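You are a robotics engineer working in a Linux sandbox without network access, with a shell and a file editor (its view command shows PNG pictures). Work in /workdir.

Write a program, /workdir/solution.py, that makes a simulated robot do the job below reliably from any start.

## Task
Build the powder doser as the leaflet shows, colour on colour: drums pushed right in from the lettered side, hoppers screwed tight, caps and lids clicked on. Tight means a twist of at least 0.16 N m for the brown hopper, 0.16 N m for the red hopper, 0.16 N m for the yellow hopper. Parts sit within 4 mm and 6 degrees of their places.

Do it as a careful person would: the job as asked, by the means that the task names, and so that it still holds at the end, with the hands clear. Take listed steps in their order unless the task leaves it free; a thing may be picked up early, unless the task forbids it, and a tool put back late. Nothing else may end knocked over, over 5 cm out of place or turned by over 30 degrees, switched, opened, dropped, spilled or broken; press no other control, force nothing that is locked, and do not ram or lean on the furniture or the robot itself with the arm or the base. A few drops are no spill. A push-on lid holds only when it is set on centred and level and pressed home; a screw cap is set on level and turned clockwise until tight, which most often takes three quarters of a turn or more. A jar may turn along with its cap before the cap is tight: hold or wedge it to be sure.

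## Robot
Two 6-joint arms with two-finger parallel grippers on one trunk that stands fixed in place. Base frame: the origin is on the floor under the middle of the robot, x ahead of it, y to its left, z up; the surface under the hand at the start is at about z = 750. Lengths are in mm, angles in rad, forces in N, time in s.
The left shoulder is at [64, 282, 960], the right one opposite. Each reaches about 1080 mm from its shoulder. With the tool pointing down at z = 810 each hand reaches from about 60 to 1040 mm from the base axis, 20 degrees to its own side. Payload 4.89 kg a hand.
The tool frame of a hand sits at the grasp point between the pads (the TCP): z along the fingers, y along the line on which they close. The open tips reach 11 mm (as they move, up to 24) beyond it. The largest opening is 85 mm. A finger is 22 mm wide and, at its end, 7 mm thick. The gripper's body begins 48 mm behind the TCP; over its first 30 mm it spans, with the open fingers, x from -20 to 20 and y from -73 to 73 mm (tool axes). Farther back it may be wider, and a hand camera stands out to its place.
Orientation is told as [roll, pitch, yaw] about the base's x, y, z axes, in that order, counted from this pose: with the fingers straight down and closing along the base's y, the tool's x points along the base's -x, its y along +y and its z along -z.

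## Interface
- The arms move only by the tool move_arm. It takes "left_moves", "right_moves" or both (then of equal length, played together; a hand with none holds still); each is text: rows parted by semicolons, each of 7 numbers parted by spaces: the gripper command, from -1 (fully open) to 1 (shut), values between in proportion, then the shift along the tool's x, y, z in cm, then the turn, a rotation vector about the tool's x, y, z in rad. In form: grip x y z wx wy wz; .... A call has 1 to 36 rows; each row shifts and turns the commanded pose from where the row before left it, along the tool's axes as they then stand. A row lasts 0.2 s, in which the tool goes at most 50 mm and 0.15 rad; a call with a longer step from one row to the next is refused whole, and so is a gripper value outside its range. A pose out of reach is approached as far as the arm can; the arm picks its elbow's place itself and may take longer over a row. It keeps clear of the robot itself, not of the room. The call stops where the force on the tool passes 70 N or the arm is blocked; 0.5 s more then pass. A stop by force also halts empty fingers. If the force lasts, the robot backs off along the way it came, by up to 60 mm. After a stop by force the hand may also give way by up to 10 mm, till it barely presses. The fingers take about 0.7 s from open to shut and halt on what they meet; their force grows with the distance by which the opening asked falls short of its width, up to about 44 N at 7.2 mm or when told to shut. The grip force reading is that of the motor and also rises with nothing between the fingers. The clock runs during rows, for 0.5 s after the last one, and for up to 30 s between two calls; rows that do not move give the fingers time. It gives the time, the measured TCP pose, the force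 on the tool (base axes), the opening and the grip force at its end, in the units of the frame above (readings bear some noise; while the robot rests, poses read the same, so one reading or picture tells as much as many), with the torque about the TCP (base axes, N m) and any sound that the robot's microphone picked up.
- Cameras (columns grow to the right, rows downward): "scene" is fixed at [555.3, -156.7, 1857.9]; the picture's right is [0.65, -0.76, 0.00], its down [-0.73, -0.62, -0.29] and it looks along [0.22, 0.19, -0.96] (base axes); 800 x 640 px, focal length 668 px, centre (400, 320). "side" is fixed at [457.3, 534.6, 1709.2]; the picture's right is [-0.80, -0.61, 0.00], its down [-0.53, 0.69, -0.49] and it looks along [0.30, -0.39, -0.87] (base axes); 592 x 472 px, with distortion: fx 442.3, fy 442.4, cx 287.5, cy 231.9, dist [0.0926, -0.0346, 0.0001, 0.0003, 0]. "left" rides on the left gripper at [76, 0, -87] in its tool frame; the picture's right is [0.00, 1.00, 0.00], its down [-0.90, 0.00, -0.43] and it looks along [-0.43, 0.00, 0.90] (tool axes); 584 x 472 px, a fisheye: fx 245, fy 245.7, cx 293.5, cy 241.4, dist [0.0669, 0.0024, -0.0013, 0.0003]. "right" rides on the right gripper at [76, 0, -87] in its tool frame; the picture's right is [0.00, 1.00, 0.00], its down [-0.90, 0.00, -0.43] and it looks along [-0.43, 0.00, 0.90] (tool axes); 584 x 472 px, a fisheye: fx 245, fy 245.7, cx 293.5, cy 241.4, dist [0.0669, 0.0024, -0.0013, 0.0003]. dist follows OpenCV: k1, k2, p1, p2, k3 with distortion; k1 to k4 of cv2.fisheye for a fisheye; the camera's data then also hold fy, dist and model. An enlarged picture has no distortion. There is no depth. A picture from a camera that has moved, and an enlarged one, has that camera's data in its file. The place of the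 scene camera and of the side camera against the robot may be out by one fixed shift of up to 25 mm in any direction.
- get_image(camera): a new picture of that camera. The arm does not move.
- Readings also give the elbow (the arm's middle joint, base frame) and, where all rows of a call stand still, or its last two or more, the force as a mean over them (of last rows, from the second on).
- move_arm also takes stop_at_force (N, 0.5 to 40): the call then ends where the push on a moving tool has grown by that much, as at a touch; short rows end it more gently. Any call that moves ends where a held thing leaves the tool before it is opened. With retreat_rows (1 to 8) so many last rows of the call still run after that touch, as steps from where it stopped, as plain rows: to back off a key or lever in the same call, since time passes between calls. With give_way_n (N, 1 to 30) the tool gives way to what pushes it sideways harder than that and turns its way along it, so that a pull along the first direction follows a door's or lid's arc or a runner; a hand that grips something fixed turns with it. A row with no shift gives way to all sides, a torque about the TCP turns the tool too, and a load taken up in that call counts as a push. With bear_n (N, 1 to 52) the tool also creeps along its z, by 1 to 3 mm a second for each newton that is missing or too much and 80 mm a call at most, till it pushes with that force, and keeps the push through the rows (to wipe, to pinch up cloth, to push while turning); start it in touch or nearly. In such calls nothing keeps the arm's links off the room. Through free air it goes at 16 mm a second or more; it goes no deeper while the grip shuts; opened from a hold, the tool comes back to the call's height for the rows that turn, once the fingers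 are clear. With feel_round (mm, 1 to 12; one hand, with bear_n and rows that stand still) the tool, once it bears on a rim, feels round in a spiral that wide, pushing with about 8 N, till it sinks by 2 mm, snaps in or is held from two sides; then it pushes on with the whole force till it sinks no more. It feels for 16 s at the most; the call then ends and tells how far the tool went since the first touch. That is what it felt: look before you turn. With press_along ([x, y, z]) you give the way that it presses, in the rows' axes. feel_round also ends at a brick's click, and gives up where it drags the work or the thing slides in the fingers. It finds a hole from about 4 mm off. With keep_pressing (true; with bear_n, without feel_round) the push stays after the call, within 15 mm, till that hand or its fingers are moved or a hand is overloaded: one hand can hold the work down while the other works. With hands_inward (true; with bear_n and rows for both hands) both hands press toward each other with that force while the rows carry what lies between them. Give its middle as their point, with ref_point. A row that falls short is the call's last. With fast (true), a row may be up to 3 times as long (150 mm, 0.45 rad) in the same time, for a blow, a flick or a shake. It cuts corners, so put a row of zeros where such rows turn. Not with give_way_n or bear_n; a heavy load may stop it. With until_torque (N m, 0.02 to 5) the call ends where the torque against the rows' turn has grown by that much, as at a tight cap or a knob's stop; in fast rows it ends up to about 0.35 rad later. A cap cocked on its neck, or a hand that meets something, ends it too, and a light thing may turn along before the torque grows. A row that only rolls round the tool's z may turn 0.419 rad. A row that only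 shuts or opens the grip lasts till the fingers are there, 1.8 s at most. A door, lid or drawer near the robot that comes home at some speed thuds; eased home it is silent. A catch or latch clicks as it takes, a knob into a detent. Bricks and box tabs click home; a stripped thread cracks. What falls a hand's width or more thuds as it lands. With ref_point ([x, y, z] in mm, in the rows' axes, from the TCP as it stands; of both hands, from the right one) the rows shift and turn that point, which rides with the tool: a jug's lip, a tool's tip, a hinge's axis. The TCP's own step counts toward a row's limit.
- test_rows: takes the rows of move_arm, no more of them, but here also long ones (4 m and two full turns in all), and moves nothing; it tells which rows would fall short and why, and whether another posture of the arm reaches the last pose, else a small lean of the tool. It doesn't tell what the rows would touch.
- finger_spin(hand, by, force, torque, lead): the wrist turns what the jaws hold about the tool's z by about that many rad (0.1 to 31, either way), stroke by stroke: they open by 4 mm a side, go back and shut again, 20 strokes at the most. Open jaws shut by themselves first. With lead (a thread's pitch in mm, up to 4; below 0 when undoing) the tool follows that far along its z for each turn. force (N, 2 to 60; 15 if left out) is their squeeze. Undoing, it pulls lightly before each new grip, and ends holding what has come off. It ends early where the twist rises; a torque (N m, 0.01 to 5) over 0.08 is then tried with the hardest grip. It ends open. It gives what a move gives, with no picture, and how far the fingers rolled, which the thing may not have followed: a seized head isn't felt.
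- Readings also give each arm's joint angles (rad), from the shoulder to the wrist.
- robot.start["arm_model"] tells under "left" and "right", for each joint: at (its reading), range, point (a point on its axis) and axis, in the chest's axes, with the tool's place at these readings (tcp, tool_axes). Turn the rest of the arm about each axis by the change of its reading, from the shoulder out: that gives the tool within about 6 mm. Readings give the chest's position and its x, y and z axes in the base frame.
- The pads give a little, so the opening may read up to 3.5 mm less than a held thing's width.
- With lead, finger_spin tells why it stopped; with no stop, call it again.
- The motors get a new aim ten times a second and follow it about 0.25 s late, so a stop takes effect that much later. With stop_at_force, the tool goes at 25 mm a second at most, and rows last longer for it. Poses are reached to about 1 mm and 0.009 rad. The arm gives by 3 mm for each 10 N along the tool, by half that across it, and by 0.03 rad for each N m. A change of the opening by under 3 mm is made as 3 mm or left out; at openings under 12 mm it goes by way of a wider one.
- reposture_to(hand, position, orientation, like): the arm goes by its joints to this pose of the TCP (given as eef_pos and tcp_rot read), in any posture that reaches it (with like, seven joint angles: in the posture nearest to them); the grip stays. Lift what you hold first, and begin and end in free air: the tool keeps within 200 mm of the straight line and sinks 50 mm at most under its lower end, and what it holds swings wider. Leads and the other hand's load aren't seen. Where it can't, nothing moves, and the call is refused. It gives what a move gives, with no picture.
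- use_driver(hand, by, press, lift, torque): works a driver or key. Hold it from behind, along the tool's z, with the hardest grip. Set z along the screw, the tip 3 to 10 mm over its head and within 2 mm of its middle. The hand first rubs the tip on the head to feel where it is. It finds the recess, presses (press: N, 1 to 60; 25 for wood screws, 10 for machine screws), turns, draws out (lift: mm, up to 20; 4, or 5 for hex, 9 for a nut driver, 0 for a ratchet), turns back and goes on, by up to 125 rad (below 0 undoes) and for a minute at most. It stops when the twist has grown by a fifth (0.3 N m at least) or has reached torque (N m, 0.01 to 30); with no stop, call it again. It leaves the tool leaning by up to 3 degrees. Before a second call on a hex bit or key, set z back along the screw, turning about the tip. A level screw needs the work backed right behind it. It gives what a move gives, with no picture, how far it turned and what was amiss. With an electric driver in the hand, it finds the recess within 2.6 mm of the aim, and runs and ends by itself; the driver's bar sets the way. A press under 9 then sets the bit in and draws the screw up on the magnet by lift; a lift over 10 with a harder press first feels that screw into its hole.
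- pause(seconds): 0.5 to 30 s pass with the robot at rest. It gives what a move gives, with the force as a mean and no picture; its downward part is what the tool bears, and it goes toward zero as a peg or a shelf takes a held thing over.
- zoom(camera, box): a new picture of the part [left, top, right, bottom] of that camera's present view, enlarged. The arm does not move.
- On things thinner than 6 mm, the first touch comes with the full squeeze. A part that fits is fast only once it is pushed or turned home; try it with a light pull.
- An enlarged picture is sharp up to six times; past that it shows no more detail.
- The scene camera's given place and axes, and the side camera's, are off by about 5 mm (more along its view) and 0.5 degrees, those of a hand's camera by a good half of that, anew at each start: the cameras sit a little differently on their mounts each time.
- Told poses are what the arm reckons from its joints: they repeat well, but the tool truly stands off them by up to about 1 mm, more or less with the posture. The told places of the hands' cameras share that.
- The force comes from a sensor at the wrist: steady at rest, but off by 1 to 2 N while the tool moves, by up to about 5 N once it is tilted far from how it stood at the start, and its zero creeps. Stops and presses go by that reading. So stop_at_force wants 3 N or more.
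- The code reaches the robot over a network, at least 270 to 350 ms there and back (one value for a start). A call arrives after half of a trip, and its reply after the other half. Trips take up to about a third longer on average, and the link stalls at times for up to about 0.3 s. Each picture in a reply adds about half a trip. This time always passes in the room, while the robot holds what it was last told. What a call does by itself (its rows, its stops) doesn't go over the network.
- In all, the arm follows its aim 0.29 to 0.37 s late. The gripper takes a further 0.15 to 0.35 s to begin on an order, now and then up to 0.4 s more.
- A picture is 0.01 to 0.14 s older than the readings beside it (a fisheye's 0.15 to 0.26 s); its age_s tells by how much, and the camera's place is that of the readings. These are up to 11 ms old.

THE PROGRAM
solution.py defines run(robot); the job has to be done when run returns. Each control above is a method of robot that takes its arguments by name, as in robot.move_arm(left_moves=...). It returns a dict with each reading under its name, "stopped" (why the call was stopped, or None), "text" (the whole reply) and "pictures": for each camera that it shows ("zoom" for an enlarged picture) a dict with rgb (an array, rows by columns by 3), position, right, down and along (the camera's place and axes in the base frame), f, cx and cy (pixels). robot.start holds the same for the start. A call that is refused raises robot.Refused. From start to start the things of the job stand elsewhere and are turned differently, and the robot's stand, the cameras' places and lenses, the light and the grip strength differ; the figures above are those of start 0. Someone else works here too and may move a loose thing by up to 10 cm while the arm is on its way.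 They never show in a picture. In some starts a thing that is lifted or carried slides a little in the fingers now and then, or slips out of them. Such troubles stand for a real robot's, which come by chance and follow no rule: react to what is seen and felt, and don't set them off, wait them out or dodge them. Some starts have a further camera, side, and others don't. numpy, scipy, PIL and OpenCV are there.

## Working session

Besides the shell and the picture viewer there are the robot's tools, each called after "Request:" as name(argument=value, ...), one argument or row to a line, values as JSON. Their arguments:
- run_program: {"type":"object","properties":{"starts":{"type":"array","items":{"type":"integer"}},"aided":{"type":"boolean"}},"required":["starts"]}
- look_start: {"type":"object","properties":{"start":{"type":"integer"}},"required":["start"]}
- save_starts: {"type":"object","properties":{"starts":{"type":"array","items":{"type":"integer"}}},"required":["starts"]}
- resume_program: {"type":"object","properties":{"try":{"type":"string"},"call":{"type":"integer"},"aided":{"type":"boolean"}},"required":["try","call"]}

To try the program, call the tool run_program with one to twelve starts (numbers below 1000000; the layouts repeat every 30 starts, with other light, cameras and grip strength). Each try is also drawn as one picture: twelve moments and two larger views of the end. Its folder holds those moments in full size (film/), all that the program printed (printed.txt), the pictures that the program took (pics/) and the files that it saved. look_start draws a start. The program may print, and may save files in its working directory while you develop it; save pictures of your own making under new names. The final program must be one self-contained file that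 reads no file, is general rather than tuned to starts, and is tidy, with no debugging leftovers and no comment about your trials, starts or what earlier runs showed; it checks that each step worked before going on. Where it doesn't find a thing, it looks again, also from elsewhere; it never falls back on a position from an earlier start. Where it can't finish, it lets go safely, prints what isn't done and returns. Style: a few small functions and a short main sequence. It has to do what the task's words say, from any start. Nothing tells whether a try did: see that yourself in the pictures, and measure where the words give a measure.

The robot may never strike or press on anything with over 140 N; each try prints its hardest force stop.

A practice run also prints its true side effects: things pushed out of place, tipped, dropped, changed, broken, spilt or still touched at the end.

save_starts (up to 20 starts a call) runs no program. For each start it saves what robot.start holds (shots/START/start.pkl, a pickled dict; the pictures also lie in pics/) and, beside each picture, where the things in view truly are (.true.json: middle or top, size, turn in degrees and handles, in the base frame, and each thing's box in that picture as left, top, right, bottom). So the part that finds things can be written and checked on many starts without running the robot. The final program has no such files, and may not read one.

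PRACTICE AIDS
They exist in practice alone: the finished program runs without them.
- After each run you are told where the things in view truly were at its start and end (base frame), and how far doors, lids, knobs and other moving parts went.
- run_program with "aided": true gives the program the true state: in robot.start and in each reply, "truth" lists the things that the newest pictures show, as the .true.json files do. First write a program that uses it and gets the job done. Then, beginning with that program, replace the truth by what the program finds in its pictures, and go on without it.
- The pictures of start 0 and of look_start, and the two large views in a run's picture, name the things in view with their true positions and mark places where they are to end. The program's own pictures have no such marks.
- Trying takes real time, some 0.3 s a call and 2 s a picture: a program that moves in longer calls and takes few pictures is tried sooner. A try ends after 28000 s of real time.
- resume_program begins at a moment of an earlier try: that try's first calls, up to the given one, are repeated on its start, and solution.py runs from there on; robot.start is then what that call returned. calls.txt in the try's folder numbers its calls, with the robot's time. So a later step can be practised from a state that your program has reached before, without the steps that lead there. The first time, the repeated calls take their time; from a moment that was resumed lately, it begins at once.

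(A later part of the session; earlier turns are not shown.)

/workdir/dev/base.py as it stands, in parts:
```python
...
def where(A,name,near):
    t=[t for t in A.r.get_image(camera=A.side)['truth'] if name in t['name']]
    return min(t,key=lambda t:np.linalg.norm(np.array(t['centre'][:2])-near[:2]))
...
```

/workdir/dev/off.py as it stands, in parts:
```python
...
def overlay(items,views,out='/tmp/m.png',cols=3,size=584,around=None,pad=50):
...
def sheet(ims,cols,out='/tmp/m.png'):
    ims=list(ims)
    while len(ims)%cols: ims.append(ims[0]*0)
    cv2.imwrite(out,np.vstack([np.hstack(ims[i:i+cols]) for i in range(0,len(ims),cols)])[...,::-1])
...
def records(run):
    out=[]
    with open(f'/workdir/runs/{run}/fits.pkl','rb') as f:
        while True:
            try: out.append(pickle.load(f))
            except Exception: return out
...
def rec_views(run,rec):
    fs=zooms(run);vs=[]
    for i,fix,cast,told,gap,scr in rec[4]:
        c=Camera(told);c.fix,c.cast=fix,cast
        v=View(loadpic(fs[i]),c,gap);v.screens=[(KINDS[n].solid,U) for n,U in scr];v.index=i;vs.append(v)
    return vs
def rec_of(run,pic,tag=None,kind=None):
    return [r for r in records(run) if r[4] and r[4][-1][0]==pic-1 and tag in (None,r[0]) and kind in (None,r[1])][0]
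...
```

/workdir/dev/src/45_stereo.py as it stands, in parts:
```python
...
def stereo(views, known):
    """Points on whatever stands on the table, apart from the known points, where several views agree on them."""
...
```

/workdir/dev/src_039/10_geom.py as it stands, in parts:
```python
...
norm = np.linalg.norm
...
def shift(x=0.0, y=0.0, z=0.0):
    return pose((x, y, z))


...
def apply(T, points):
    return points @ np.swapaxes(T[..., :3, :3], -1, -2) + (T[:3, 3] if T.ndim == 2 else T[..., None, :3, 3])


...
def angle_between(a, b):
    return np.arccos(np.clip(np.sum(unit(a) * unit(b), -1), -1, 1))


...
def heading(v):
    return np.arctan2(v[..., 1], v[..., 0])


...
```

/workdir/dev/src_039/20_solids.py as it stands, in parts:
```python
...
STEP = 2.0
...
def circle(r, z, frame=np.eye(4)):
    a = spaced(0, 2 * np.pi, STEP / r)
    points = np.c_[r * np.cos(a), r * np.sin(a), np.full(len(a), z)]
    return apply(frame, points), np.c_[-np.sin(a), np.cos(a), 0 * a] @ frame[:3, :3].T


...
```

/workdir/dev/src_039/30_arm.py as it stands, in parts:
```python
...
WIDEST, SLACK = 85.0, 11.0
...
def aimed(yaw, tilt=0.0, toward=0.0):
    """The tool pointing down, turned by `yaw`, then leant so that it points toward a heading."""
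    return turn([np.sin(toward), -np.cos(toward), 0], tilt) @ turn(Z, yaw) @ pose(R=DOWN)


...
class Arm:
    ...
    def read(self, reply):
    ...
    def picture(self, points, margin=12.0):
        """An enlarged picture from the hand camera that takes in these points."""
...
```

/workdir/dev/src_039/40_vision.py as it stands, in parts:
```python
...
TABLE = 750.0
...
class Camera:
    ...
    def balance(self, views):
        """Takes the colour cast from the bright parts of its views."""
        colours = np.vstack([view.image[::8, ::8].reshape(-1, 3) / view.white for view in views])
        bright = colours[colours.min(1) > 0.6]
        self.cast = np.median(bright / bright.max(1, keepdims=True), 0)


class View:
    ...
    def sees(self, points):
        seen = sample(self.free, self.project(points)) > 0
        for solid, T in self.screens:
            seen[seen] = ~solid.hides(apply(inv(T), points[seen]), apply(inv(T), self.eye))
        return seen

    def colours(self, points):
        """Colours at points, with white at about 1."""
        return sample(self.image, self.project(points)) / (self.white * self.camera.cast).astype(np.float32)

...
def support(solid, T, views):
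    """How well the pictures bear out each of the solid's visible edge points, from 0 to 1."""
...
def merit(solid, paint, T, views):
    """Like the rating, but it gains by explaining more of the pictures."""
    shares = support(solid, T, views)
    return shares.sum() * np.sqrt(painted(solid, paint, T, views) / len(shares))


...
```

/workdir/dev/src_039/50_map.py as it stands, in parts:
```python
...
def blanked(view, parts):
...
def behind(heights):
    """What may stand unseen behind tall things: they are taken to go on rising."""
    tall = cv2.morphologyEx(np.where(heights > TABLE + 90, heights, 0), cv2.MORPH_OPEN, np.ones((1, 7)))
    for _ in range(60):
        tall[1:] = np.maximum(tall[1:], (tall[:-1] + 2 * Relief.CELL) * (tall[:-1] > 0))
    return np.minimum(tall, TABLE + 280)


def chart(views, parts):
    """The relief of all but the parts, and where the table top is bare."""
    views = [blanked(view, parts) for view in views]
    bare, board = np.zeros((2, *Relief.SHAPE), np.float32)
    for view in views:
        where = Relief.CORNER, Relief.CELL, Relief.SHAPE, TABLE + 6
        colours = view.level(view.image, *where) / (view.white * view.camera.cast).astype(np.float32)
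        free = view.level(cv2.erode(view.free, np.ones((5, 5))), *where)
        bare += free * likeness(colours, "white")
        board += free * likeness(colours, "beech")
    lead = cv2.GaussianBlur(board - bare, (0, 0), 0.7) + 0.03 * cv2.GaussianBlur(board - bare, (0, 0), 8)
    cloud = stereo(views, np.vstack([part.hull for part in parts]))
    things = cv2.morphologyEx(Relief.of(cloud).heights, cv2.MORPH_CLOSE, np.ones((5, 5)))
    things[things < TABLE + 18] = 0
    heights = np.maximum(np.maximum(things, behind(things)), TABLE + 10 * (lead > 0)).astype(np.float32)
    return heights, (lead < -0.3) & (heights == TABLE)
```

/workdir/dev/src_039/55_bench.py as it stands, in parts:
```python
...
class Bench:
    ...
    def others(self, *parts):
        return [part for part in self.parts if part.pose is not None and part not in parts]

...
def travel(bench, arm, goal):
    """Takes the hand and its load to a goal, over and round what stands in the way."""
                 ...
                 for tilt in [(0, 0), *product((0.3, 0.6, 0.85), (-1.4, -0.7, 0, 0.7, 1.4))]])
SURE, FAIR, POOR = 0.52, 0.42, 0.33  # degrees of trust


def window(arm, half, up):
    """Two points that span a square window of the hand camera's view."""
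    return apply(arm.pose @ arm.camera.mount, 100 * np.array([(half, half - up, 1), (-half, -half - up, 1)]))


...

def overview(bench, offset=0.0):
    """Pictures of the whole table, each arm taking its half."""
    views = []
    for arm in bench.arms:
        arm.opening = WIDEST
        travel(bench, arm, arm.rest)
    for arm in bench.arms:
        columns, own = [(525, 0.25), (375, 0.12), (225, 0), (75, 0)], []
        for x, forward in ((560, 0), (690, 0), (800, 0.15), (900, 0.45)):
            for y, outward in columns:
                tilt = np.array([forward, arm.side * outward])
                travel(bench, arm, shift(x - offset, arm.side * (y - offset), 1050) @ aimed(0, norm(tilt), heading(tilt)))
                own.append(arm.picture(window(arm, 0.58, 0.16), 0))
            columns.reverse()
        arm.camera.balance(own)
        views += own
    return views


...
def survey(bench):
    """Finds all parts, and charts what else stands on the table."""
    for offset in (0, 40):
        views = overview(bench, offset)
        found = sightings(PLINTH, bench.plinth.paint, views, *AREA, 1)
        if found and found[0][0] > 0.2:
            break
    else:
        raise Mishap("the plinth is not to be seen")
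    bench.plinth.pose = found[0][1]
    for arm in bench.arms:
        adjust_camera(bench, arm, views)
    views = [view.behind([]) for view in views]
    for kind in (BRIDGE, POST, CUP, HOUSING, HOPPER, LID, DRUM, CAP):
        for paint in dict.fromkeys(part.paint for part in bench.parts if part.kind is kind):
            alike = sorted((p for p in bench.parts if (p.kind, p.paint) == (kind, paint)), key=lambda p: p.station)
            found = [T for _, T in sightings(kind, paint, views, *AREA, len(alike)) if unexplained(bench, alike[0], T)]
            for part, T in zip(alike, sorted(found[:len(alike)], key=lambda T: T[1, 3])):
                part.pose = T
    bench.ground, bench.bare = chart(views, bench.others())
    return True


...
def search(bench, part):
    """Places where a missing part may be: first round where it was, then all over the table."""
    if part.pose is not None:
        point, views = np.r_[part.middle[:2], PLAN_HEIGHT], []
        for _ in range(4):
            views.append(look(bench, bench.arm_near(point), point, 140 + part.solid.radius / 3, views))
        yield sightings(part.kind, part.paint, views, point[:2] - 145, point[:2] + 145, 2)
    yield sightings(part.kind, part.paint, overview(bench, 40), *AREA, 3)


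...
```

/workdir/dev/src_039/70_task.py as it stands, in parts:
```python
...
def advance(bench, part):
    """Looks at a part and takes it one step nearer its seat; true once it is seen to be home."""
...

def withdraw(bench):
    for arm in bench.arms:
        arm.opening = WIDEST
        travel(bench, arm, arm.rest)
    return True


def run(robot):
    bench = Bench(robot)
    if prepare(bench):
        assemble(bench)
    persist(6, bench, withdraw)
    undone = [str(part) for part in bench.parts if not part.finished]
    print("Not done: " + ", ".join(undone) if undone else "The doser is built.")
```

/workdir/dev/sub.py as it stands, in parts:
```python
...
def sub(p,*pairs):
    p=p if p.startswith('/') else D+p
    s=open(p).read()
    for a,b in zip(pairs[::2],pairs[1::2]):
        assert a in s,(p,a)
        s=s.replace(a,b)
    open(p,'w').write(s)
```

View /tmp/m.png

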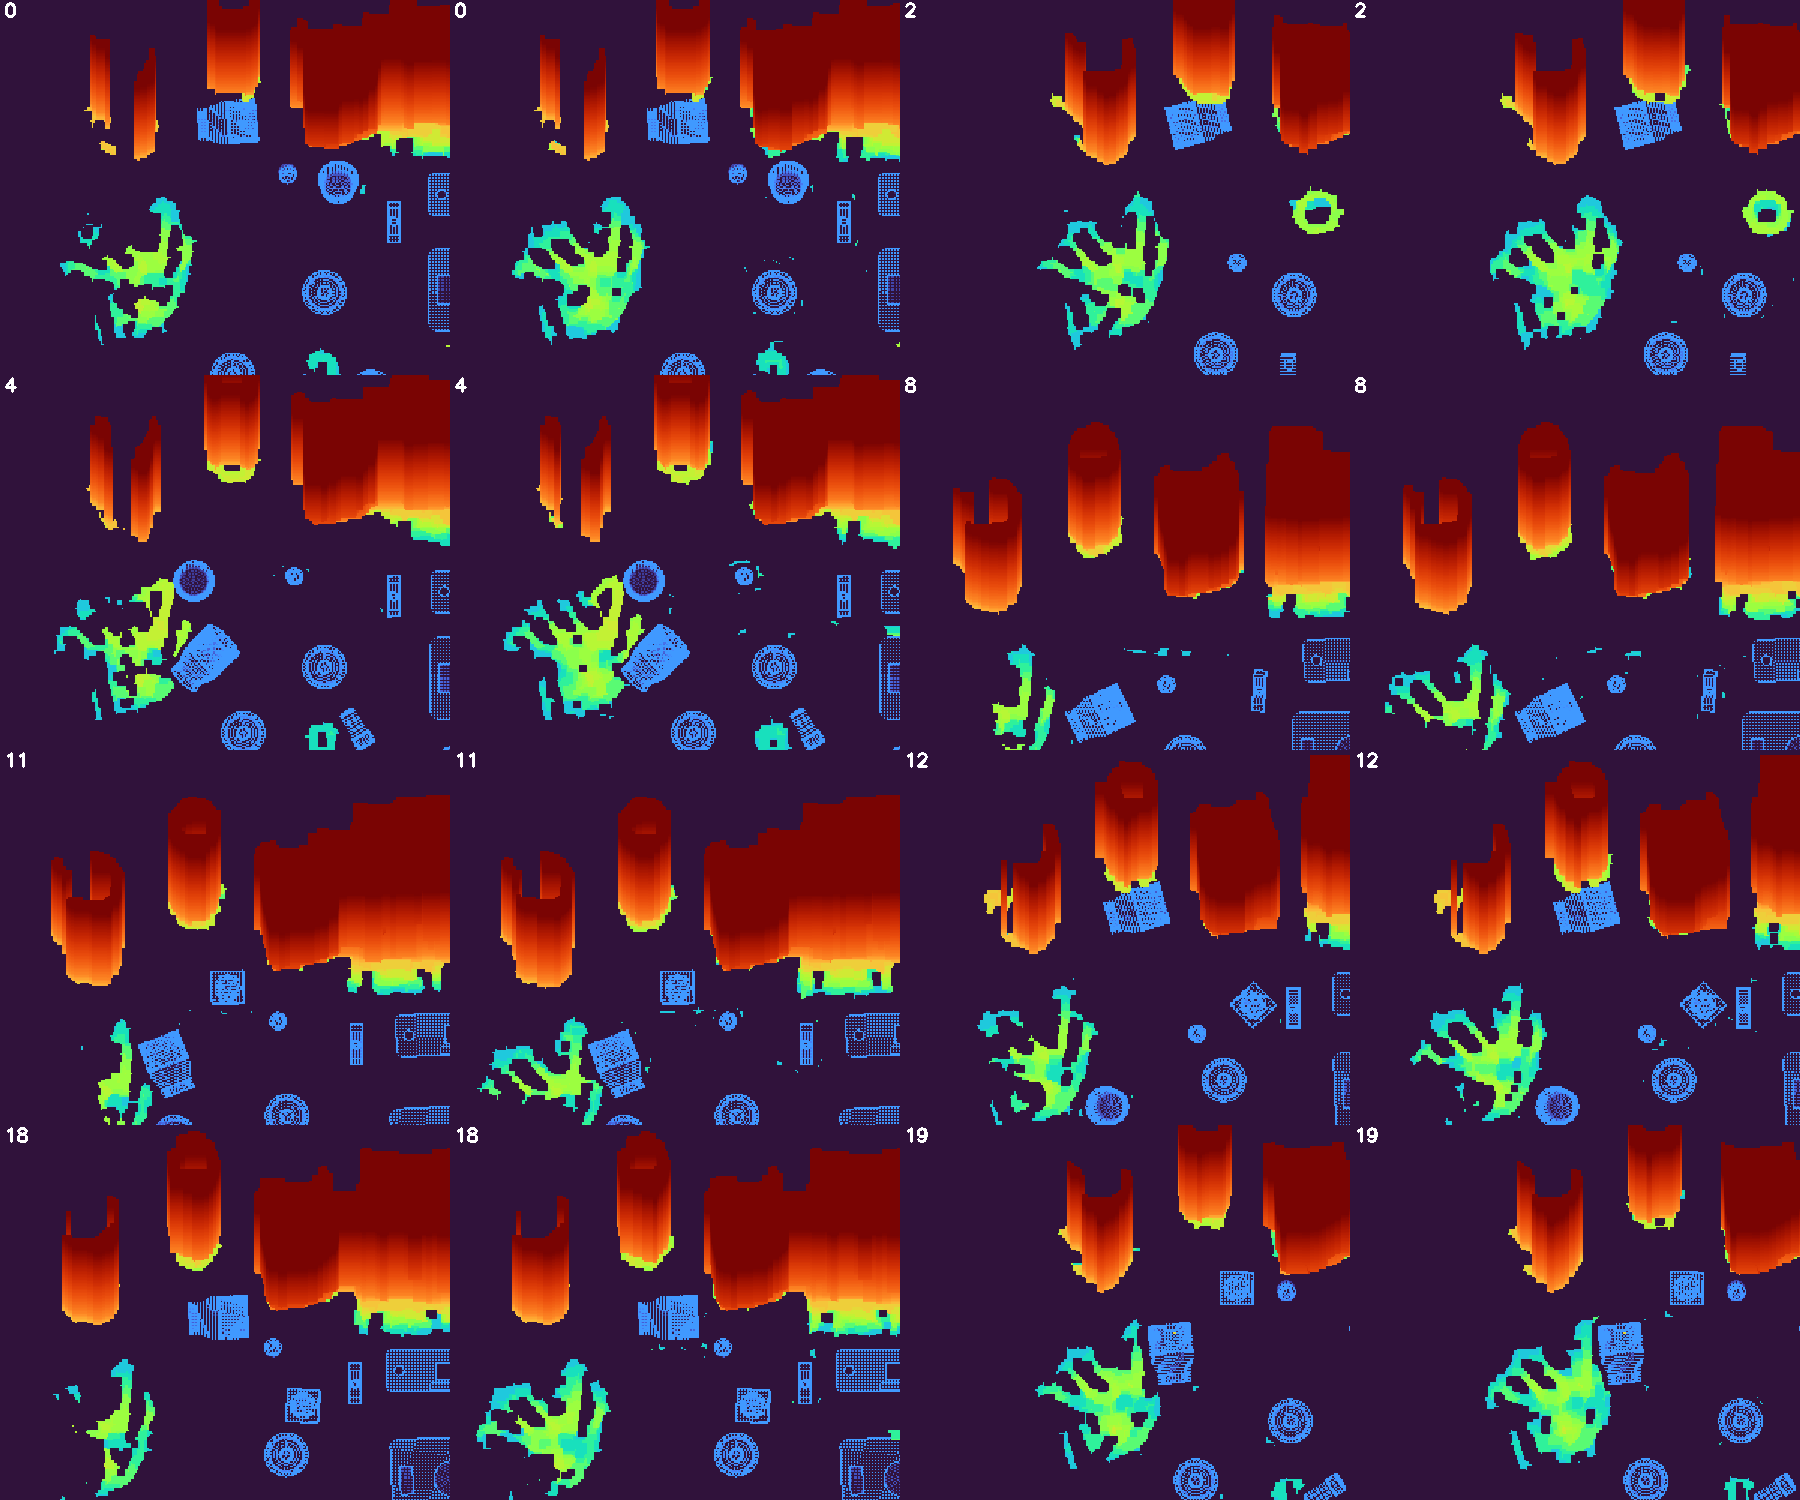

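```bash
cd /workdir; export OMP_NUM_THREADS=1; python - <<'E'
exec(open('/workdir/dev/sub.py').read())
sub('50_map.py','''    tall = cv2.morphologyEx(np.where(heights > TABLE + 90, heights, 0), cv2.MORPH_OPEN, np.ones((1, 7)))
    for _ in range(60):''','''    tall = cv2.morphologyEx(np.where(heights > TABLE + 85, heights, 0), cv2.MORPH_CLOSE, np.ones((13, 13)))
    tall = cv2.morphologyEx(tall, cv2.MORPH_OPEN, np.ones((1, 5)))
    for _ in range(50):''',
'''def chart(views, parts):
    """The relief of all but the parts, and where the table top is bare."""
    views = [blanked(view, parts) for view in views]
''','''def chart(views, skyline, parts):
    """The relief of all but the parts, and where the table top is bare."""
    views, skyline = ([blanked(view, parts) for view in group] for group in (views, skyline))
''','''    cloud = stereo(views, np.vstack([part.hull for part in parts]))
''','''    known = np.vstack([part.hull for part in parts])
    tall = stereo(views + skyline, known)
    cloud = np.vstack([stereo(views, known), tall[tall[:, 2] > TABLE + 50]])
''')
sub('55_bench.py','''def overview(bench, offset=0.0):
    """Pictures of the whole table, each arm taking its half."""
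    views = []
    for arm in bench.arms:
        arm.opening = WIDEST
        travel(bench, arm, arm.rest)
    for arm in bench.arms:
        columns, own = [(525, 0.25), (375, 0.12), (225, 0), (75, 0)], []
        for x, forward in ((560, 0), (690, 0), (800, 0.15), (900, 0.45)):
            for y, outward in columns:
                tilt = np.array([forward, arm.side * outward])
                travel(bench, arm, shift(x - offset, arm.side * (y - offset), 1050) @ aimed(0, norm(tilt), heading(tilt)))
                own.append(arm.picture(window(arm, 0.58, 0.16), 0))
            columns.reverse()
        arm.camera.balance(own)
        views += own
    return views
''','''def withdraw(bench):
    for arm in bench.arms:
        arm.opening = WIDEST
        travel(bench, arm, arm.rest)
    return True


def tour(bench, stations, offset=0.0):
    """Pictures from these stations, each arm taking its own side of the table."""
    views = []
    withdraw(bench)
    for arm, (x, y, z, forward) in product(bench.arms, stations):
        tilt = np.array([forward, arm.side * max(y - 225, 0) / 1200])
        travel(bench, arm, shift(x - offset, arm.side * (y - offset), z) @ aimed(0, norm(tilt), heading(tilt)))
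        views.append(arm.picture(window(arm, 0.58, 0.16), 0))
    return views
''','''SURE, FAIR, POOR = 0.52, 0.42, 0.33  # degrees of trust
''','''SURE, FAIR, POOR = 0.52, 0.42, 0.33  # degrees of trust
# Stations of the hand (x, y, z, forward lean): over the whole table, and close together before its tall back row.
OVERVIEW = [(x, y, 1050, forward) for row, (x, forward) in enumerate(((560, 0), (690, 0), (800, 0.15), (900, 0.45)))
            for y in (525, 375, 225, 75)[::(-1) ** row]]
SKYLINE = [(x, y - stagger, z, forward) for y in range(525, 100, -100)
           for x, stagger, z, forward in ((830, 0, 1100, 0.4), (900, 50, 1050, 0.45), (800, 50, 1050, 0.3))]
''','''        views = overview(bench, offset)
''','''        views = tour(bench, OVERVIEW, offset)
        for arm in bench.arms:
            arm.camera.balance([view for view in views if view.camera is arm.camera])
''','''    bench.ground, bench.bare = chart(views, bench.others())''','''    views = [view.behind([]) for view in views]
    bench.ground, bench.bare = chart(views, tour(bench, SKYLINE), bench.others())''','overview(bench, 40)','tour(bench, OVERVIEW, 40)')
sub('70_task.py','''def withdraw(bench):
    for arm in bench.arms:
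        arm.opening = WIDEST
        travel(bench, arm, arm.rest)
    return True


''','')
E
awk '$1<=760' runs/034_start2/log.txt | grep -v "refit\|cost\|in hand\|lifted\|outlook\|clasp" | cut -c1-200 | head -70
```

```text
     0 c0 p0 STEP survey  wall 0 cpu 4
    98 c67 p32   sight plinth slate 0.55@[831 -56 755] 0.36@[ 834 -140  753] 0.34@[833 -97 754]
   159 c90 p42   sight bridge beech 0.65@[968 -55 758] 0.46@[ 963 -139  756] 0.43@[973  30 758]
   159 c90 p42   sight upright beech 0.52@[ 954 -267  813] 0.51@[946 167 813] 0.43@[974  64 760] 0.38@[970  -2 760]
   159 c90 p42   sight cup white 0.60@[693 150 773] 0.56@[ 679 -185  767] 0.45@[433  96 764] 0.43@[967 233 777] 0.36@[436 527 776]
   159 c90 p42   sight housing red 0.46@[ 665 -457  778] 0.18@[852 262 774]
   159 c90 p42   sight housing brown 0.47@[881 160 788] 0.26@[1075  405  786] 0.18@[774 367 766]
   159 c90 p42   sight housing yellow 0.49@[1025 -346  777] 0.19@[ 826 -467  793] 0.16@[ 834 -469  778]
   159 c90 p42   sight hopper red 0.39@[ 943 -439  786] 0.18@[856 265 768] 0.18@[ 660 -451  827]
   159 c90 p42   sight hopper brown 0.39@[1087  391  778] 0.17@[774 364 775] 0.16@[881 181 791]
   159 c90 p42   sight hopper yellow 0.43@[ 836 -482  788] 0.17@[ 719 -546  757] 0.14@[1020 -320  780]
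   159 c90 p42   sight lid red 0.61@[856 264 772] 0.21@[ 668 -452  781]
   159 c90 p42   sight lid brown 0.57@[776 368 772] 0.22@[882 165 793] 0.21@[779 361 757]
   159 c90 p42   sight lid yellow 0.60@[ 718 -547  763] 0.23@[1025 -348  787]
   159 c90 p42   sight drum white 0.79@[ 653 -318  762] 0.71@[752 272 775] 0.69@[ 678 -366  762] 0.40@[1043 -134  758] 0.36@[1038 -155  764]
   159 c90 p42   sight cap black 0.46@[899 340 768] 0.46@[ 905 -364  767] 0.33@[827  89 758] 0.30@[ 844 -200  761]
   159 c90 p42 fix [-0.8  0.9 -0.4] [ 0.  -0.1  0.2] [ 0.5  2.6 -1.4] [-0.   0.  -0.3]
   159 c90 p42 STEP draw_near plinth 0 wall 477 cpu 81
   159 c90 p42 DRAG plinth 26.0
   203 c96 p43   feel drag True short [ 0.2 -0.   6.9] F [-0.1  0.3 -0.5] lean 0.01 
   212 c101 p45   examine plinth r0.11 n2 [824.  -59.  747.9] [-3.8 -1.4  1.6] moved 9.4 true-err [58.8 -8.4 -2.1]
   231 c109 p49   sight plinth slate 0.67@[765 -51 758] 0.43@[ 750 -135  757] 0.39@[780  33 758] 0.34@[773  -6 757]
   244 c113 p51   examine plinth r0.75 n2 [765.1 -50.9 748.9] [ -0.    0.1 -10.1] moved 0.6 true-err [ 0.1 -0.9 -1.1]
   244 c113 p51 STEP draw_near plinth 0 wall 548 cpu 87
   244 c113 p51 STEP locate bridge 0 wall 548 cpu 87
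   253 c117 p53   examine bridge r0.80 n2 [967.8 -54.9 750.1] [-0.1 -0.2 -3.5] moved 0.5 true-err [-0.2 -1.9  0.1]
   253 c117 p53 STEP draw_near bridge 0 wall 557 cpu 88
   253 c117 p53 DRAG bridge 38.72693991432254
   266 c122 p54   feel drag False short [ 0.1 -0.5 -0.2] F [-0.5 -0.3  1. ] lean 0.50 
   282 c129 p56   examine bridge r0.78 n2 [930.4 -53.2 749.4] [-0.  -0.2 -3.8] moved 2.8 true-err [ 0.3 -1.2 -0.6]
   282 c129 p56 STEP draw_near bridge 0 wall 584 cpu 89
   282 c129 p56 STEP advance cup 0.0 wall 584 cpu 89
   298 c134 p58   examine cup r0.25 n2 [456.  105.1 781.7] [  89.7   -0.  -104.1] moved 307.8 true-err [-253.4  -42.5    8.8]
   317 c142 p62   sight cup white 0.23@[297 113 800] 0.22@[331 112 799] 0.21@[360 189 808] 0.16@[395 153 771]
   328 c146 p64   examine cup r0.41 n2 [278.4 102.3 817.1] [-93.4  16.3 -91. ] moved 312.5 true-err [-395.7  -49.7   43.1]
   337 c150 p66   examine cup r0.29 n2 [344.3 114.4 824.2] [ 99.5 -11.1 -93.6] moved 33.2 true-err [-365.4  -37.1   48.3]
   435 c217 p98   sight cup white 0.61@[ 631 -175  768] 0.53@[693 150 773] 0.41@[967 233 777] 0.36@[1058  -88  773] 0.32@[1062   24  771]
   449 c221 p100   examine cup r0.61 n2 [ 631.6 -174.6  749.1] [ 0.4 -0.3 -0.1] moved 1.8 true-err [-0.5 -1.7 -1. ]
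   482 c236 p104   feel join True short [ 0.5 -0.5  3.2] F [0.3 0.3 0.1] lean 0.01 [0.19 0.78 0.27]
   486 c238 p104 STEP advance cup 0.0 wall 772 cpu 107
   492 c242 p106   examine cup r0.65 n2 [765.8 -51.2 755. ] [ 0.3 -0.8 19.6] moved 1.5 true-err [-0.4 -1.4 -1.1]
   492 c242 p106   seat cup out/aside/angle [-0.15  0.9   0.85] fast True
   492 c242 p106 STEP advance cup 85.0 wall 778 cpu 107
   506 c247 p108   examine cup r0.66 n2 [697.7 151.1 754.9] [  1.6 -17.3   3.9] moved 1.9 true-err [ 0.4 -1.8 -1. ]
   535 c261 p112   feel join False short [0.4 0.6 1.2] F [ 0.5  0.7 -0.4] lean 0.27 [-1.76  0.77  0.32]
   539 c263 p112 STEP advance cup 85.0 wall 818 cpu 110
   547 c267 p114   examine cup r0.66 n2 [779.8  31.9 754.8] [-1.  -0.1 34.9] moved 1.9 true-err [ 0.6 -0.8 -1.3]
   547 c267 p114   seat cup out/aside/angle [-0.41  0.61  0.99] fast True
   547 c267 p114 STEP advance cup -85.0 wall 824 cpu 110
   561 c272 p116   examine cup r0.19 n2 [ 692.1 -176.   733.7] [16.6 20.   1.3] moved 47.1 true-err [ -67.9 -131.   -24.2]
   582 c280 p120   sight cup white 0.51@[766 -52 773] 0.20@[ 662 -324  771] 0.18@[ 667 -308  763] 0.15@[ 738 -212  757]
   592 c284 p122   examine cup r0.28 n2 [ 743.1 -189.2  745.5] [-81.4  11.2 171.4] moved 29.7 true-err [ -26.1 -156.7  -25.9]
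   690 c351 p154   sight cup white 0.52@[766 -52 774] 0.51@[780  32 773] 0.42@[967 233 776] 0.37@[1057  -88  774] 0.33@[1064   25  768]
   710 c356 p156   examine cup r0.66 n2 [966.9 233.  758.7] [ 0.  -1.2  3.9] moved 1.1 true-err [ 0.5 -1.  -1.4]
   744 c371 p160   feel join False short [-0.4  0.   2.8] F [-0.4  1.   3.3] lean 0.27 [-0.16  0.23  0.38]
   748 c373 p160 STEP advance cup -85.0 wall 1006 cpu 125
```

```bash
cd /workdir; export OMP_NUM_THREADS=1; grep -n "red housing" runs/034_start6/log.txt | cut -c1-190 | head -14; python - <<'E'
exec(open('/workdir/dev/off.py').read())
run='034_start6';ims=[]
for pic in (124,132):
    r=rec_of(run,pic,'examine');vs=rec_views(run,r);T=r[3]
    ims+=overlay([],vs,None,size=400,around=apply(T,HOUSING.solid.middle),pad=45)
    print(pic,[round(merit(HOUSING.solid,'red',T@U,vs),2) for U in HOUSING.twins])
sheet(ims,4)
E
```

```text
188:   730 c341 p120 STEP advance red housing 0.0 wall 1032 cpu 107
189:   751 c349 p124   examine red housing r0.68 n4 [ 691.2 -429.2  773.2] [   0.1    0.7 -150.5] moved 1.0 true-err [ 1.   0.7 -0.8]
191:   758 c351 p125   refit red housing True r0.64 n379 moved [-0.1 -0.1 -0. ] 0.2 true-err [ 0.9  0.7 -0.8]
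192:   766 c354 p125   clasp right red housing gap 44.0/43.6 lean 0.01 [ 690.8 -429.6  804.2] F [-0.4 -0.7  0.5]
194:   770 c357 p126   in hand red housing r0.54  slid [-1.4  0.2  0.5] [ 0.  -1.6  0. ] true-err [-0.3  0.5 -1.1]
197:   778 c359 p127   in hand red housing r0.49  slid [-1.6  0.3 -0.2] [0.  0.1 0.1] true-err [ 1.1  1.  -1. ]
199:   782 c361 p128   in hand red housing r0.48  slid [-0.1  0.2  0.6] [ 0.1  0.2 -0.1] true-err [ 1.3  1.  -1.8]
204:   811 c367 p128 STEP advance red housing 0.0 wall 1156 cpu 112
208:   831 c375 p132   examine red housing r0.69 n4 [748.   -7.7 850.3] [-0.2  0.  -0.5] moved 2.0 true-err [ 0.   0.4 -0.7]
209:   831 c375 p132   seat red housing out/aside/angle [-0.98  0.23  0.92] fast True
284:  1159 c509 p175   refit red housing True r0.78 n311 moved [ 0.7 -0.   0. ] 0.6 true-err [ 0.7  0.3 -0.7]
286:  1165 c512 p176   refit red housing True r0.68 n389 moved [-0.   0.   0.1] 0.1 true-err [ 0.7  0.4 -0.6]
291:  1187 c526 p177   refit red housing True r0.77 n324 moved [ 1.9  0.2 -0. ] 0.1 true-err [ 0.5  0.6 -0.6]
293:  1192 c529 p178   refit red housing True r0.67 n402 moved [-0.  0.  0.] 0.1 true-err [ 0.5  0.6 -0.5]
124 [np.float64(17.97), np.float64(18.49), np.float64(16.76), np.float64(17.23)]
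132 [np.float64(19.11), np.float64(19.03), np.float64(18.26), np.float64(18.41)]
```

View /tmp/m.png

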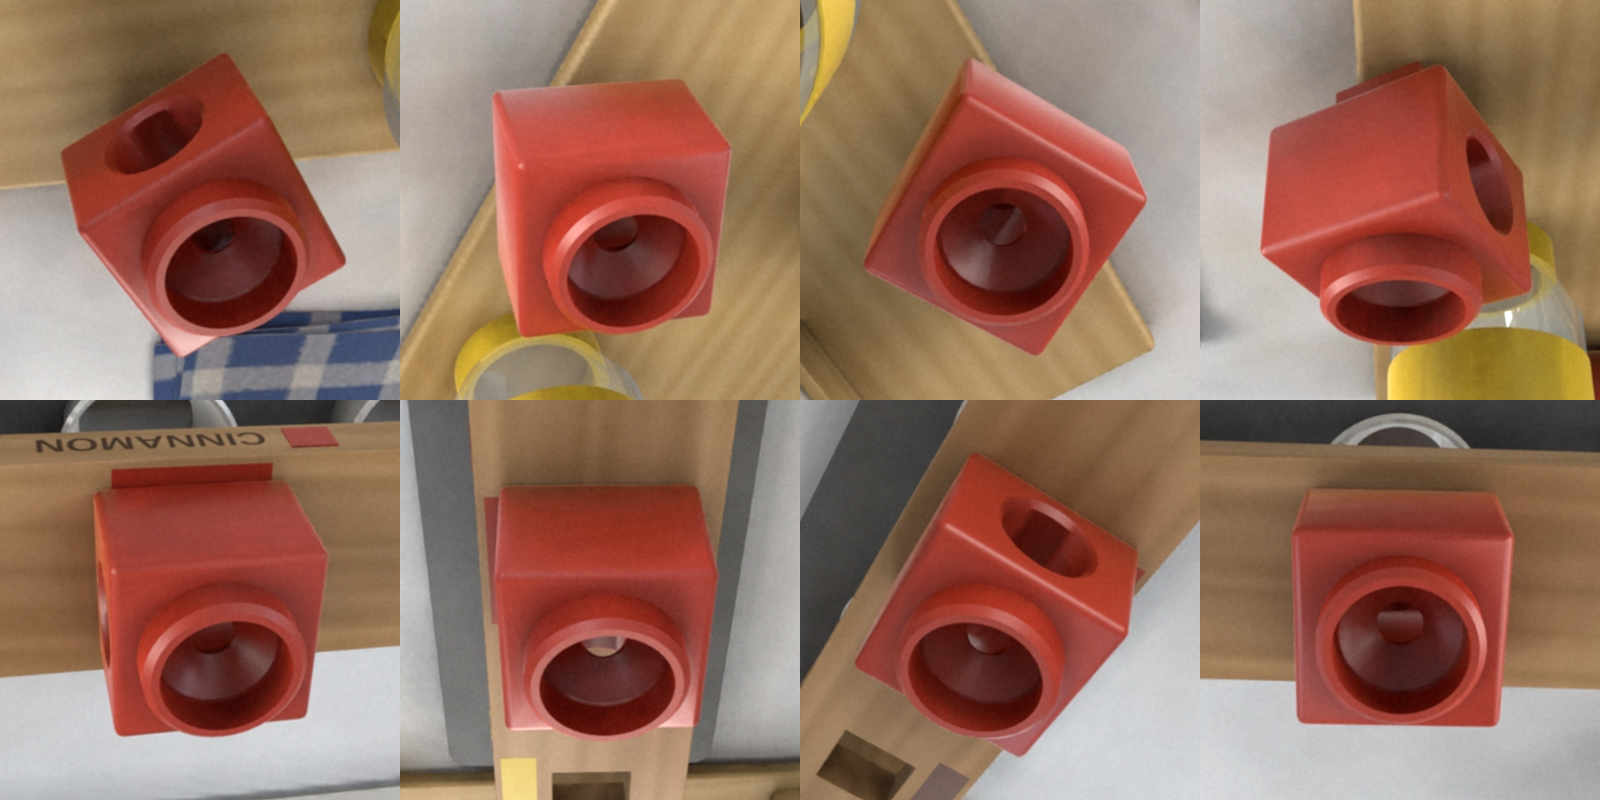

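```bash
cd /workdir; export OMP_NUM_THREADS=1; cat > dev/t_bore.py <<'E'
exec(open('/workdir/dev/off.py').read())
def shades(T,v):
    face=T@shift(-21.8,0,17)@AXLE
    inner=apply(face,np.vstack([circle(r,0)[0] for r in (3,6,8.5)]));outer=apply(face,circle(14.5,0)[0])
    ang=angle_between(v.eye-face[:3,3],-face[:3,2])
    if ang>1.45 or v.sees(np.vstack([inner,outer])).mean()<.8: return None
    a,b=(np.median(v.colours(p)[v.sees(p)].max(-1)) for p in (inner,outer))
    a2,b2=(np.median(v.colours(p)[v.sees(p)].sum(-1)) for p in (inner,outer))
    return ang,np.log(b/a),np.log(b2/a2)
rows=[]
for d in sorted(glob.glob('/workdir/runs/03[34]_start*')):
    run=os.path.basename(d)
    for r in records(run):
        if r[0]=='examine' and r[1]=='housing':
            vs=rec_views(run,r);T=r[3]
            if support(HOUSING.solid,T,vs).mean()<.45: continue
            for k,U in enumerate(HOUSING.twins):
                for v in vs:
                    s=shades(T@U,v)
                    if s: rows.append((run,r[2],v.index,k,*s))
pickle.dump(rows,open('/tmp/bore.pkl','wb'))
for lo,hi in ((0,.8),(.8,1),(1,1.1),(1.1,1.2),(1.2,1.3),(1.3,1.38),(1.38,1.45)):
    for k0 in (True,False):
        a=np.array([r[5] for r in rows if lo<=r[4]<hi and (r[3]==0)==k0 and not (r[0]=='034_start6' and r[1]=='red')])
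        if len(a): print(lo,hi,'bore' if k0 else 'plain',len(a),np.percentile(a,[0,2,10,50,90,98,100]).round(2))
print([r for r in rows if r[4]<1.3 and ((r[3]==0 and r[5]<.2) or (r[3] and r[5]>.15))])
E
python dev/t_bore.py | sed 's/np.float[0-9]*//g' | cut -c1-2500
```

```text
0 0.8 bore 2 [-0.33 -0.33 -0.32 -0.27 -0.22 -0.21 -0.21]
0 0.8 plain 29 [-0.39 -0.38 -0.22 -0.02  0.    0.02  0.02]
0.8 1 bore 3 [-0.92 -0.88 -0.72  0.04  0.44  0.52  0.54]
0.8 1 plain 14 [-0.4  -0.3  -0.04  0.01  0.08  0.11  0.12]
1 1.1 bore 29 [0.   0.12 0.39 0.6  0.73 0.8  0.85]
1 1.1 plain 113 [-0.04 -0.02 -0.    0.03  0.12  0.16  0.41]
1.1 1.2 bore 27 [0.03 0.04 0.19 0.48 0.68 0.72 0.73]
1.1 1.2 plain 64 [-0.04 -0.02 -0.    0.03  0.11  0.47  0.61]
1.2 1.3 bore 35 [0.04 0.18 0.32 0.45 0.6  0.69 0.74]
1.2 1.3 plain 37 [-0.04 -0.03 -0.01  0.02  0.09  0.31  0.59]
1.3 1.38 bore 28 [-0.4  -0.18  0.06  0.44  0.64  0.74  0.74]
1.3 1.38 plain 59 [-0.05 -0.04 -0.02  0.03  0.13  0.7   0.72]
1.38 1.45 bore 20 [-0.01 -0.01  0.07  0.3   0.59  0.72  0.79]
1.38 1.45 plain 31 [-0.06 -0.05 -0.04  0.    0.12  0.35  0.68]
[('033_start0', 'brown', 169, 0, (1.1204725457388767), (0.060836647), (0.07444547)), ('033_start12', 'red', 117, 1, (1.288338076255352), (0.59280187), (0.7787878)), ('033_start14', 'yellow', 134, 2, (1.097006074354293), (0.41386294), (0.4949095)), ('033_start14', 'red', 240, 0, (1.1394728280573607), (0.0348597), (0.042700455)), ('033_start14', 'red', 251, 0, (0.5735180067118195), (-0.21108845), (-0.66008437)), ('033_start14', 'red', 252, 0, (0.7809443707912752), (-0.33318475), (-0.8109172)), ('033_start14', 'brown', 1005, 0, (0.8252238363795618), (-0.9154166), (-1.1556628)), ('033_start14', 'yellow', 1217, 0, (1.1984594179576002), (0.03886757), (-0.08477978)), ('033_start3', 'brown', 148, 1, (1.1011088298332774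), (0.3057992), (0.31632563)), ('033_start8', 'yellow', 131, 2, (1.1447507564433383), (0.15741178), (0.101732686)), ('034_start10', 'brown', 143, 1, (1.018678194232347), (0.15055104), (0.18323652)), ('034_start11', 'red', 114, 2, (1.1670219380801967), (0.4416335), (0.6767669)), ('034_start17', 'yellow', 151, 3, (1.018652837880056), (0.16138081), (0.167788)), ('034_start18', 'red', 116, 0, (1.0350862883665484), (0.004938784), (0.03852329)), ('034_start18', 'red', 114, 3, (1.1085021245269004), (0.60938835), (0.79756576)), ('034_start18', 'brown', 131, 0, (1.2291076511683885), (0.042561203), (0.052158516)), ('034_start18', 'brown', 134, 0, (0.8269357616579787), (0.037652306), (0.04413171)), ('034_start2', 'yellow', 233, 3, (1.032827895054801), (0.16540083), (0.19449456)), ('034_start6', 'red', 120, 1, (1.0712630774063998), (0.44624123), (0.5503517)), ('034_start6', 'red', 123, 1, (1.2560997951386077), (0.39664724), (0.36697263)), ('034_start6', 'red', 128, 0, (1.0820886854581566), (0.00030203076), (-0.00761258)), ('034_start6', 'red', 130, 1, (1.0714492260235629), (0.5040862), (0.5708279)), ('034_start6', 'brown', 150, 1, (1.2149524863761085), (0.19927603), (0.25133982)), ('034_start7', 'brown', 124, 1, (1.1402039694869326), (0.47683895), (0.46734828)), ('034_start7', 'brown', 141, 1, (1.0130733091741537), (0.19677988), (0.2504749))]
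```

```bash
cd /workdir; export OMP_NUM_THREADS=1; python - <<'E'
exec(open('/workdir/dev/off.py').read())
ims=[]
for run,i,k in (('034_start18',131,0),('034_start18',134,0),('033_start0',169,0),('034_start7',124,1),('034_start7',141,1),('034_start6',150,1),('033_start3',148,1),('033_start14',134,2)):
    r=[r for r in records(run) if r[0]=='examine' and r[1]=='housing' and i in [v[0] for v in r[4]]][0]
    v=[v for v in rec_views(run,r) if v.index==i];T=r[3]@HOUSING.twins[k]
    im=overlay([(HOUSING.solid,T)],v,None,size=400,around=apply(T,HOUSING.solid.middle),pad=45)[0];cv2.putText(im,f'{run} {i} {k}',(4,16),0,.6,(255,255,255),2);ims.append(im)
sheet(ims,4)
E
grep -c "STEP advance.*housing" runs/034_start*/log.txt
```

```text
runs/034_start10/log.txt:6
runs/034_start11/log.txt:7
runs/034_start15/log.txt:6
runs/034_start16/log.txt:6
runs/034_start17/log.txt:6
runs/034_start18/log.txt:8
runs/034_start2/log.txt:6
runs/034_start4/log.txt:6
runs/034_start6/log.txt:8
runs/034_start7/log.txt:7
```

View /tmp/m.png

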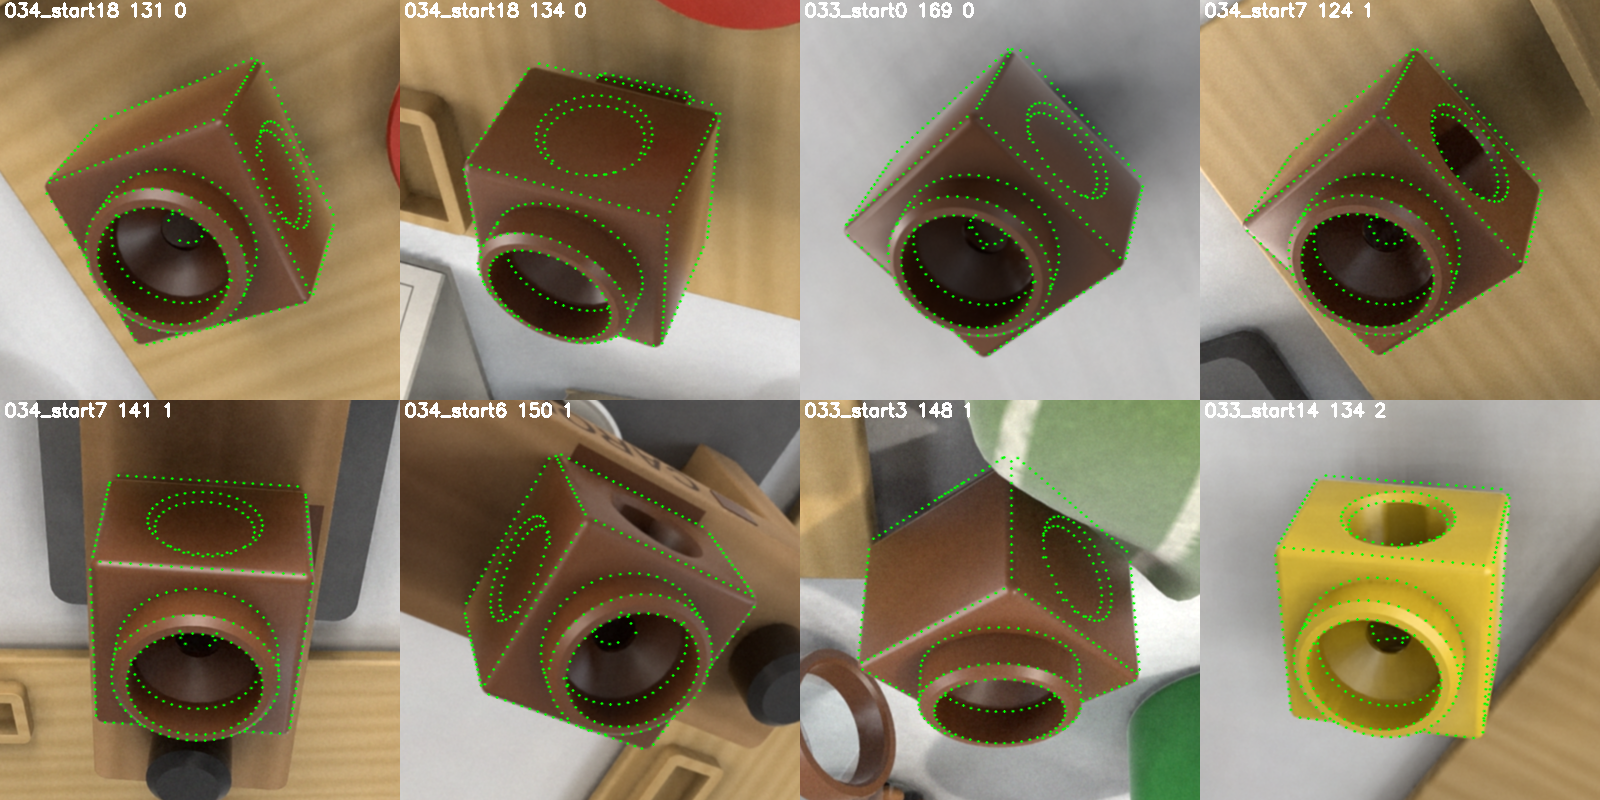

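```bash
cd /workdir; export OMP_NUM_THREADS=1; cat > dev/t_bore.py <<'E'
exec(open('/workdir/dev/off.py').read())
def shades(T,v):
    face=T@shift(-21.8,0,17)@AXLE
    ring=np.array([U[:3,0] for U in ROUND])
    inner,outer=(apply(face,r*ring) for r in (8.5,13.5))
    ang=angle_between(v.eye-face[:3,3],-face[:3,2])
    ok=v.sees(inner)&v.sees(outer)
    if ang>1.45 or ok.mean()<.8: return None
    st=np.log(v.colours(outer).sum(1)/v.colours(inner).sum(1))[ok]
    return ang,np.median(st),np.percentile(st,25)
rows=[]
for d in sorted(glob.glob('/workdir/runs/03[34]_start*')):
    run=os.path.basename(d)
    for r in records(run):
        if r[0]=='examine' and r[1]=='housing':
            vs=rec_views(run,r);T=r[3]
            if support(HOUSING.solid,T,vs).mean()<.45: continue
            rows.append((run,r[2],vs[-1].index,[[s for s in (shades(T@U,v) for v in vs) if s] for U in HOUSING.twins]))
pickle.dump(rows,open('/tmp/bore.pkl','wb'))
E
python dev/t_bore.py; python - <<'E'
import pickle,numpy as np
rows=pickle.load(open('/tmp/bore.pkl','rb'))
for j in (1,2):
  for lim in (1.3,1.4):
    S=np.array([[max([s[j] for s in f if s[0]<lim],default=np.nan) for f in r[3]] for r in rows])
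    a=np.sort(np.nan_to_num(S,nan=-9),1)
    print(j,lim,'best',np.histogram(a[:,-1],[-10,-1,.05,.1,.15,.2,.25,.3,.4,.5,9])[0],'second',np.histogram(a[:,-2],[-10,-1,.05,.1,.15,.2,.25,.3,.4,.5,9])[0])
S=np.array([[max([s[1] for s in f if s[0]<1.36],default=np.nan) for f in r[3]] for r in rows])
for r,s in zip(rows,S):
    a=np.sort(np.nan_to_num(s,nan=-9))
    if a[-1]<.3 or a[-2]>.12 or np.nanargmax(s): print(r[:3],s.round(2))
E
```

```text
1 1.3 best [ 0 32 12  6  4 12 15 30 14 14] second [ 6 99 31  2  1  0  0  0  0  0]
1 1.4 best [ 0 17  5  2  4 14 16 31 17 33] second [ 4 82 44  8  1  0  0  0  0  0]
2 1.3 best [  0 102   7   8   6   2   3   4   5   2] second [  7 132   0   0   0   0   0   0   0   0]
2 1.4 best [ 0 77 12  9  6  4  4  6  9 12] second [  4 134   1   0   0   0   0   0   0   0]
('033_start0', 'red', 137) [ nan 0.02 0.01  nan]
('033_start0', 'brown', 159) [ nan 0.03 0.03  nan]
('033_start0', 'brown', 164) [0.04 0.01 0.01  nan]
('033_start0', 'brown', 172) [0.06 0.02 0.01 0.81]
('033_start0', 'brown', 178) [  nan -0.02  0.08   nan]
('033_start0', 'yellow', 186) [0.24 0.01  nan  nan]
('033_start0', 'yellow', 192) [0.15 0.01  nan  nan]
('033_start12', 'red', 117) [ nan 0.85 0.01 0.04]
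('033_start12', 'red', 121) [ nan 0.03 0.04  nan]
('033_start12', 'brown', 138) [0.13 0.08  nan  nan]
('033_start12', 'yellow', 140) [nan nan -0.  0.]
('033_start12', 'yellow', 146) [0.23 0.04  nan  nan]
('033_start14', 'red', 117) [ nan  nan 0.04 0.02]
('033_start14', 'yellow', 136) [-0.01  0.03  0.2   0.01]
('033_start14', 'red', 242) [ 0.04 -0.4    nan   nan]
('033_start14', 'red', 246) [  nan   nan -0.25  0.03]
('033_start14', 'red', 252) [-0.42   nan   nan   nan]
('033_start14', 'brown', 1005) [-0.24  0.01  0.     nan]
('033_start14', 'yellow', 1217) [-0.13   nan   nan -0.  ]
('033_start19', 'red', 121) [ nan 0.02 0.02  nan]
('033_start19', 'brown', 137) [0.22 0.07  nan 0.1 ]
('033_start19', 'yellow', 141) [ 0.2    nan  0.03 -0.01]
('033_start19', 'yellow', 147) [0.23  nan  nan 0.09]
('033_start3', 'red', 128) [0.18 0.05  nan 0.02]
('033_start3', 'red', 138) [0.27 0.02  nan  nan]
('033_start3', 'brown', 148) [0.67 0.13 0.04  nan]
('033_start3', 'yellow', 162) [0.29 0.04  nan  nan]
('033_start4', 'yellow', 175) [0.21 0.02  nan 0.05]
('033_start4', 'red', 377) [ nan 0.02 0.07  nan]
('033_start5', 'red', 130) [  nan -0.01  0.02   nan]
('033_start5', 'brown', 140) [ nan 0.05 0.03 0.02]
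('033_start5', 'brown', 147) [0.61 0.09  nan 0.15]
('033_start5', 'yellow', 149) [0.22 0.02  nan  nan]
('033_start5', 'yellow', 155) [0.3 nan nan 0.1]
('033_start5', 'yellow', 582) [  nan -0.01   nan   nan]
('033_start5', 'yellow', 584) [ nan 0.01  nan  nan]
('033_start5', 'yellow', 586) [  nan -0.01   nan   nan]
('033_start8', 'red', 121) [0.24 0.01  nan  nan]
('033_start8', 'brown', 130) [0.19 0.1   nan  nan]
('033_start8', 'yellow', 133) [ nan 0.05 0.06 0.01]
('033_start9', 'red', 126) [ nan  nan 0.01 0.03]
('033_start9', 'brown', 135) [ nan 0.02 0.03  nan]
('033_start9', 'brown', 141) [0.21  nan  nan 0.07]
('034_start10', 'red', 135) [ nan 0.02  nan 0.04]
('034_start10', 'brown', 143) [0.28 0.08  nan 0.08]
('034_start11', 'red', 115) [ nan 0.01 0.32  nan]
('034_start11', 'red', 123) [  nan  0.06 -0.02  0.02]
('034_start15', 'red', 118) [0.29 0.02  nan  nan]
('034_start15', 'yellow', 131) [ nan 0.03 0.02 0.  ]
('034_start16', 'brown', 162) [0.29  nan  nan 0.08]
('034_start16', 'yellow', 166) [ nan  nan 0.05 0.01]
('034_start16', 'yellow', 172) [0.29  nan  nan 0.09]
('034_start17', 'red', 133) [0.12 0.02  nan  nan]
('034_start17', 'brown', 137) [ nan 0.04 0.04 0.06]
('034_start17', 'brown', 143) [0.3   nan  nan 0.05]
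('034_start18', 'red', 117) [ 0.02 -0.04  0.02  0.78]
('034_start18', 'red', 124) [ 0.29 -0.04  0.02 -0.01]
('034_start18', 'red', 130) [0.28 0.02  nan  nan]
('034_start18', 'brown', 134) [0.07 0.02  nan 0.04]
('034_start18', 'brown', 141) [  nan  0.09 -0.02  0.08]
('034_start18', 'brown', 147) [0.23  nan  nan 0.07]
('034_start2', 'red', 215) [0.24 0.02  nan  nan]
('034_start2', 'brown', 219) [ nan 0.05 0.04 0.02]
('034_start2', 'yellow', 233) [0.26 0.03  nan 0.07]
('034_start4', 'yellow', 185) [0.19  nan  nan  nan]
('034_start6', 'red', 123) [ nan 0.55 0.02  nan]
('034_start6', 'red', 131) [-0.04  0.45 -0.    0.02]
('034_start6', 'brown', 133) [0.24  nan 0.04 0.05]
('034_start6', 'brown', 144) [ 0.29   nan  0.03 -0.01]
('034_start6', 'brown', 150) [0.47 0.14  nan 0.08]
('034_start6', 'yellow', 162) [ nan  nan 0.01 0.02]
('034_start6', 'yellow', 168) [0.27 0.02  nan 0.07]
('034_start7', 'brown', 127) [ nan 0.42 0.04 0.02]
('034_start7', 'brown', 141) [0.28 0.16  nan  nan]
('034_start7', 'yellow', 144) [0.27 0.03 0.01  nan]
('034_start7', 'yellow', 150) [0.27 0.02  nan 0.08]
```

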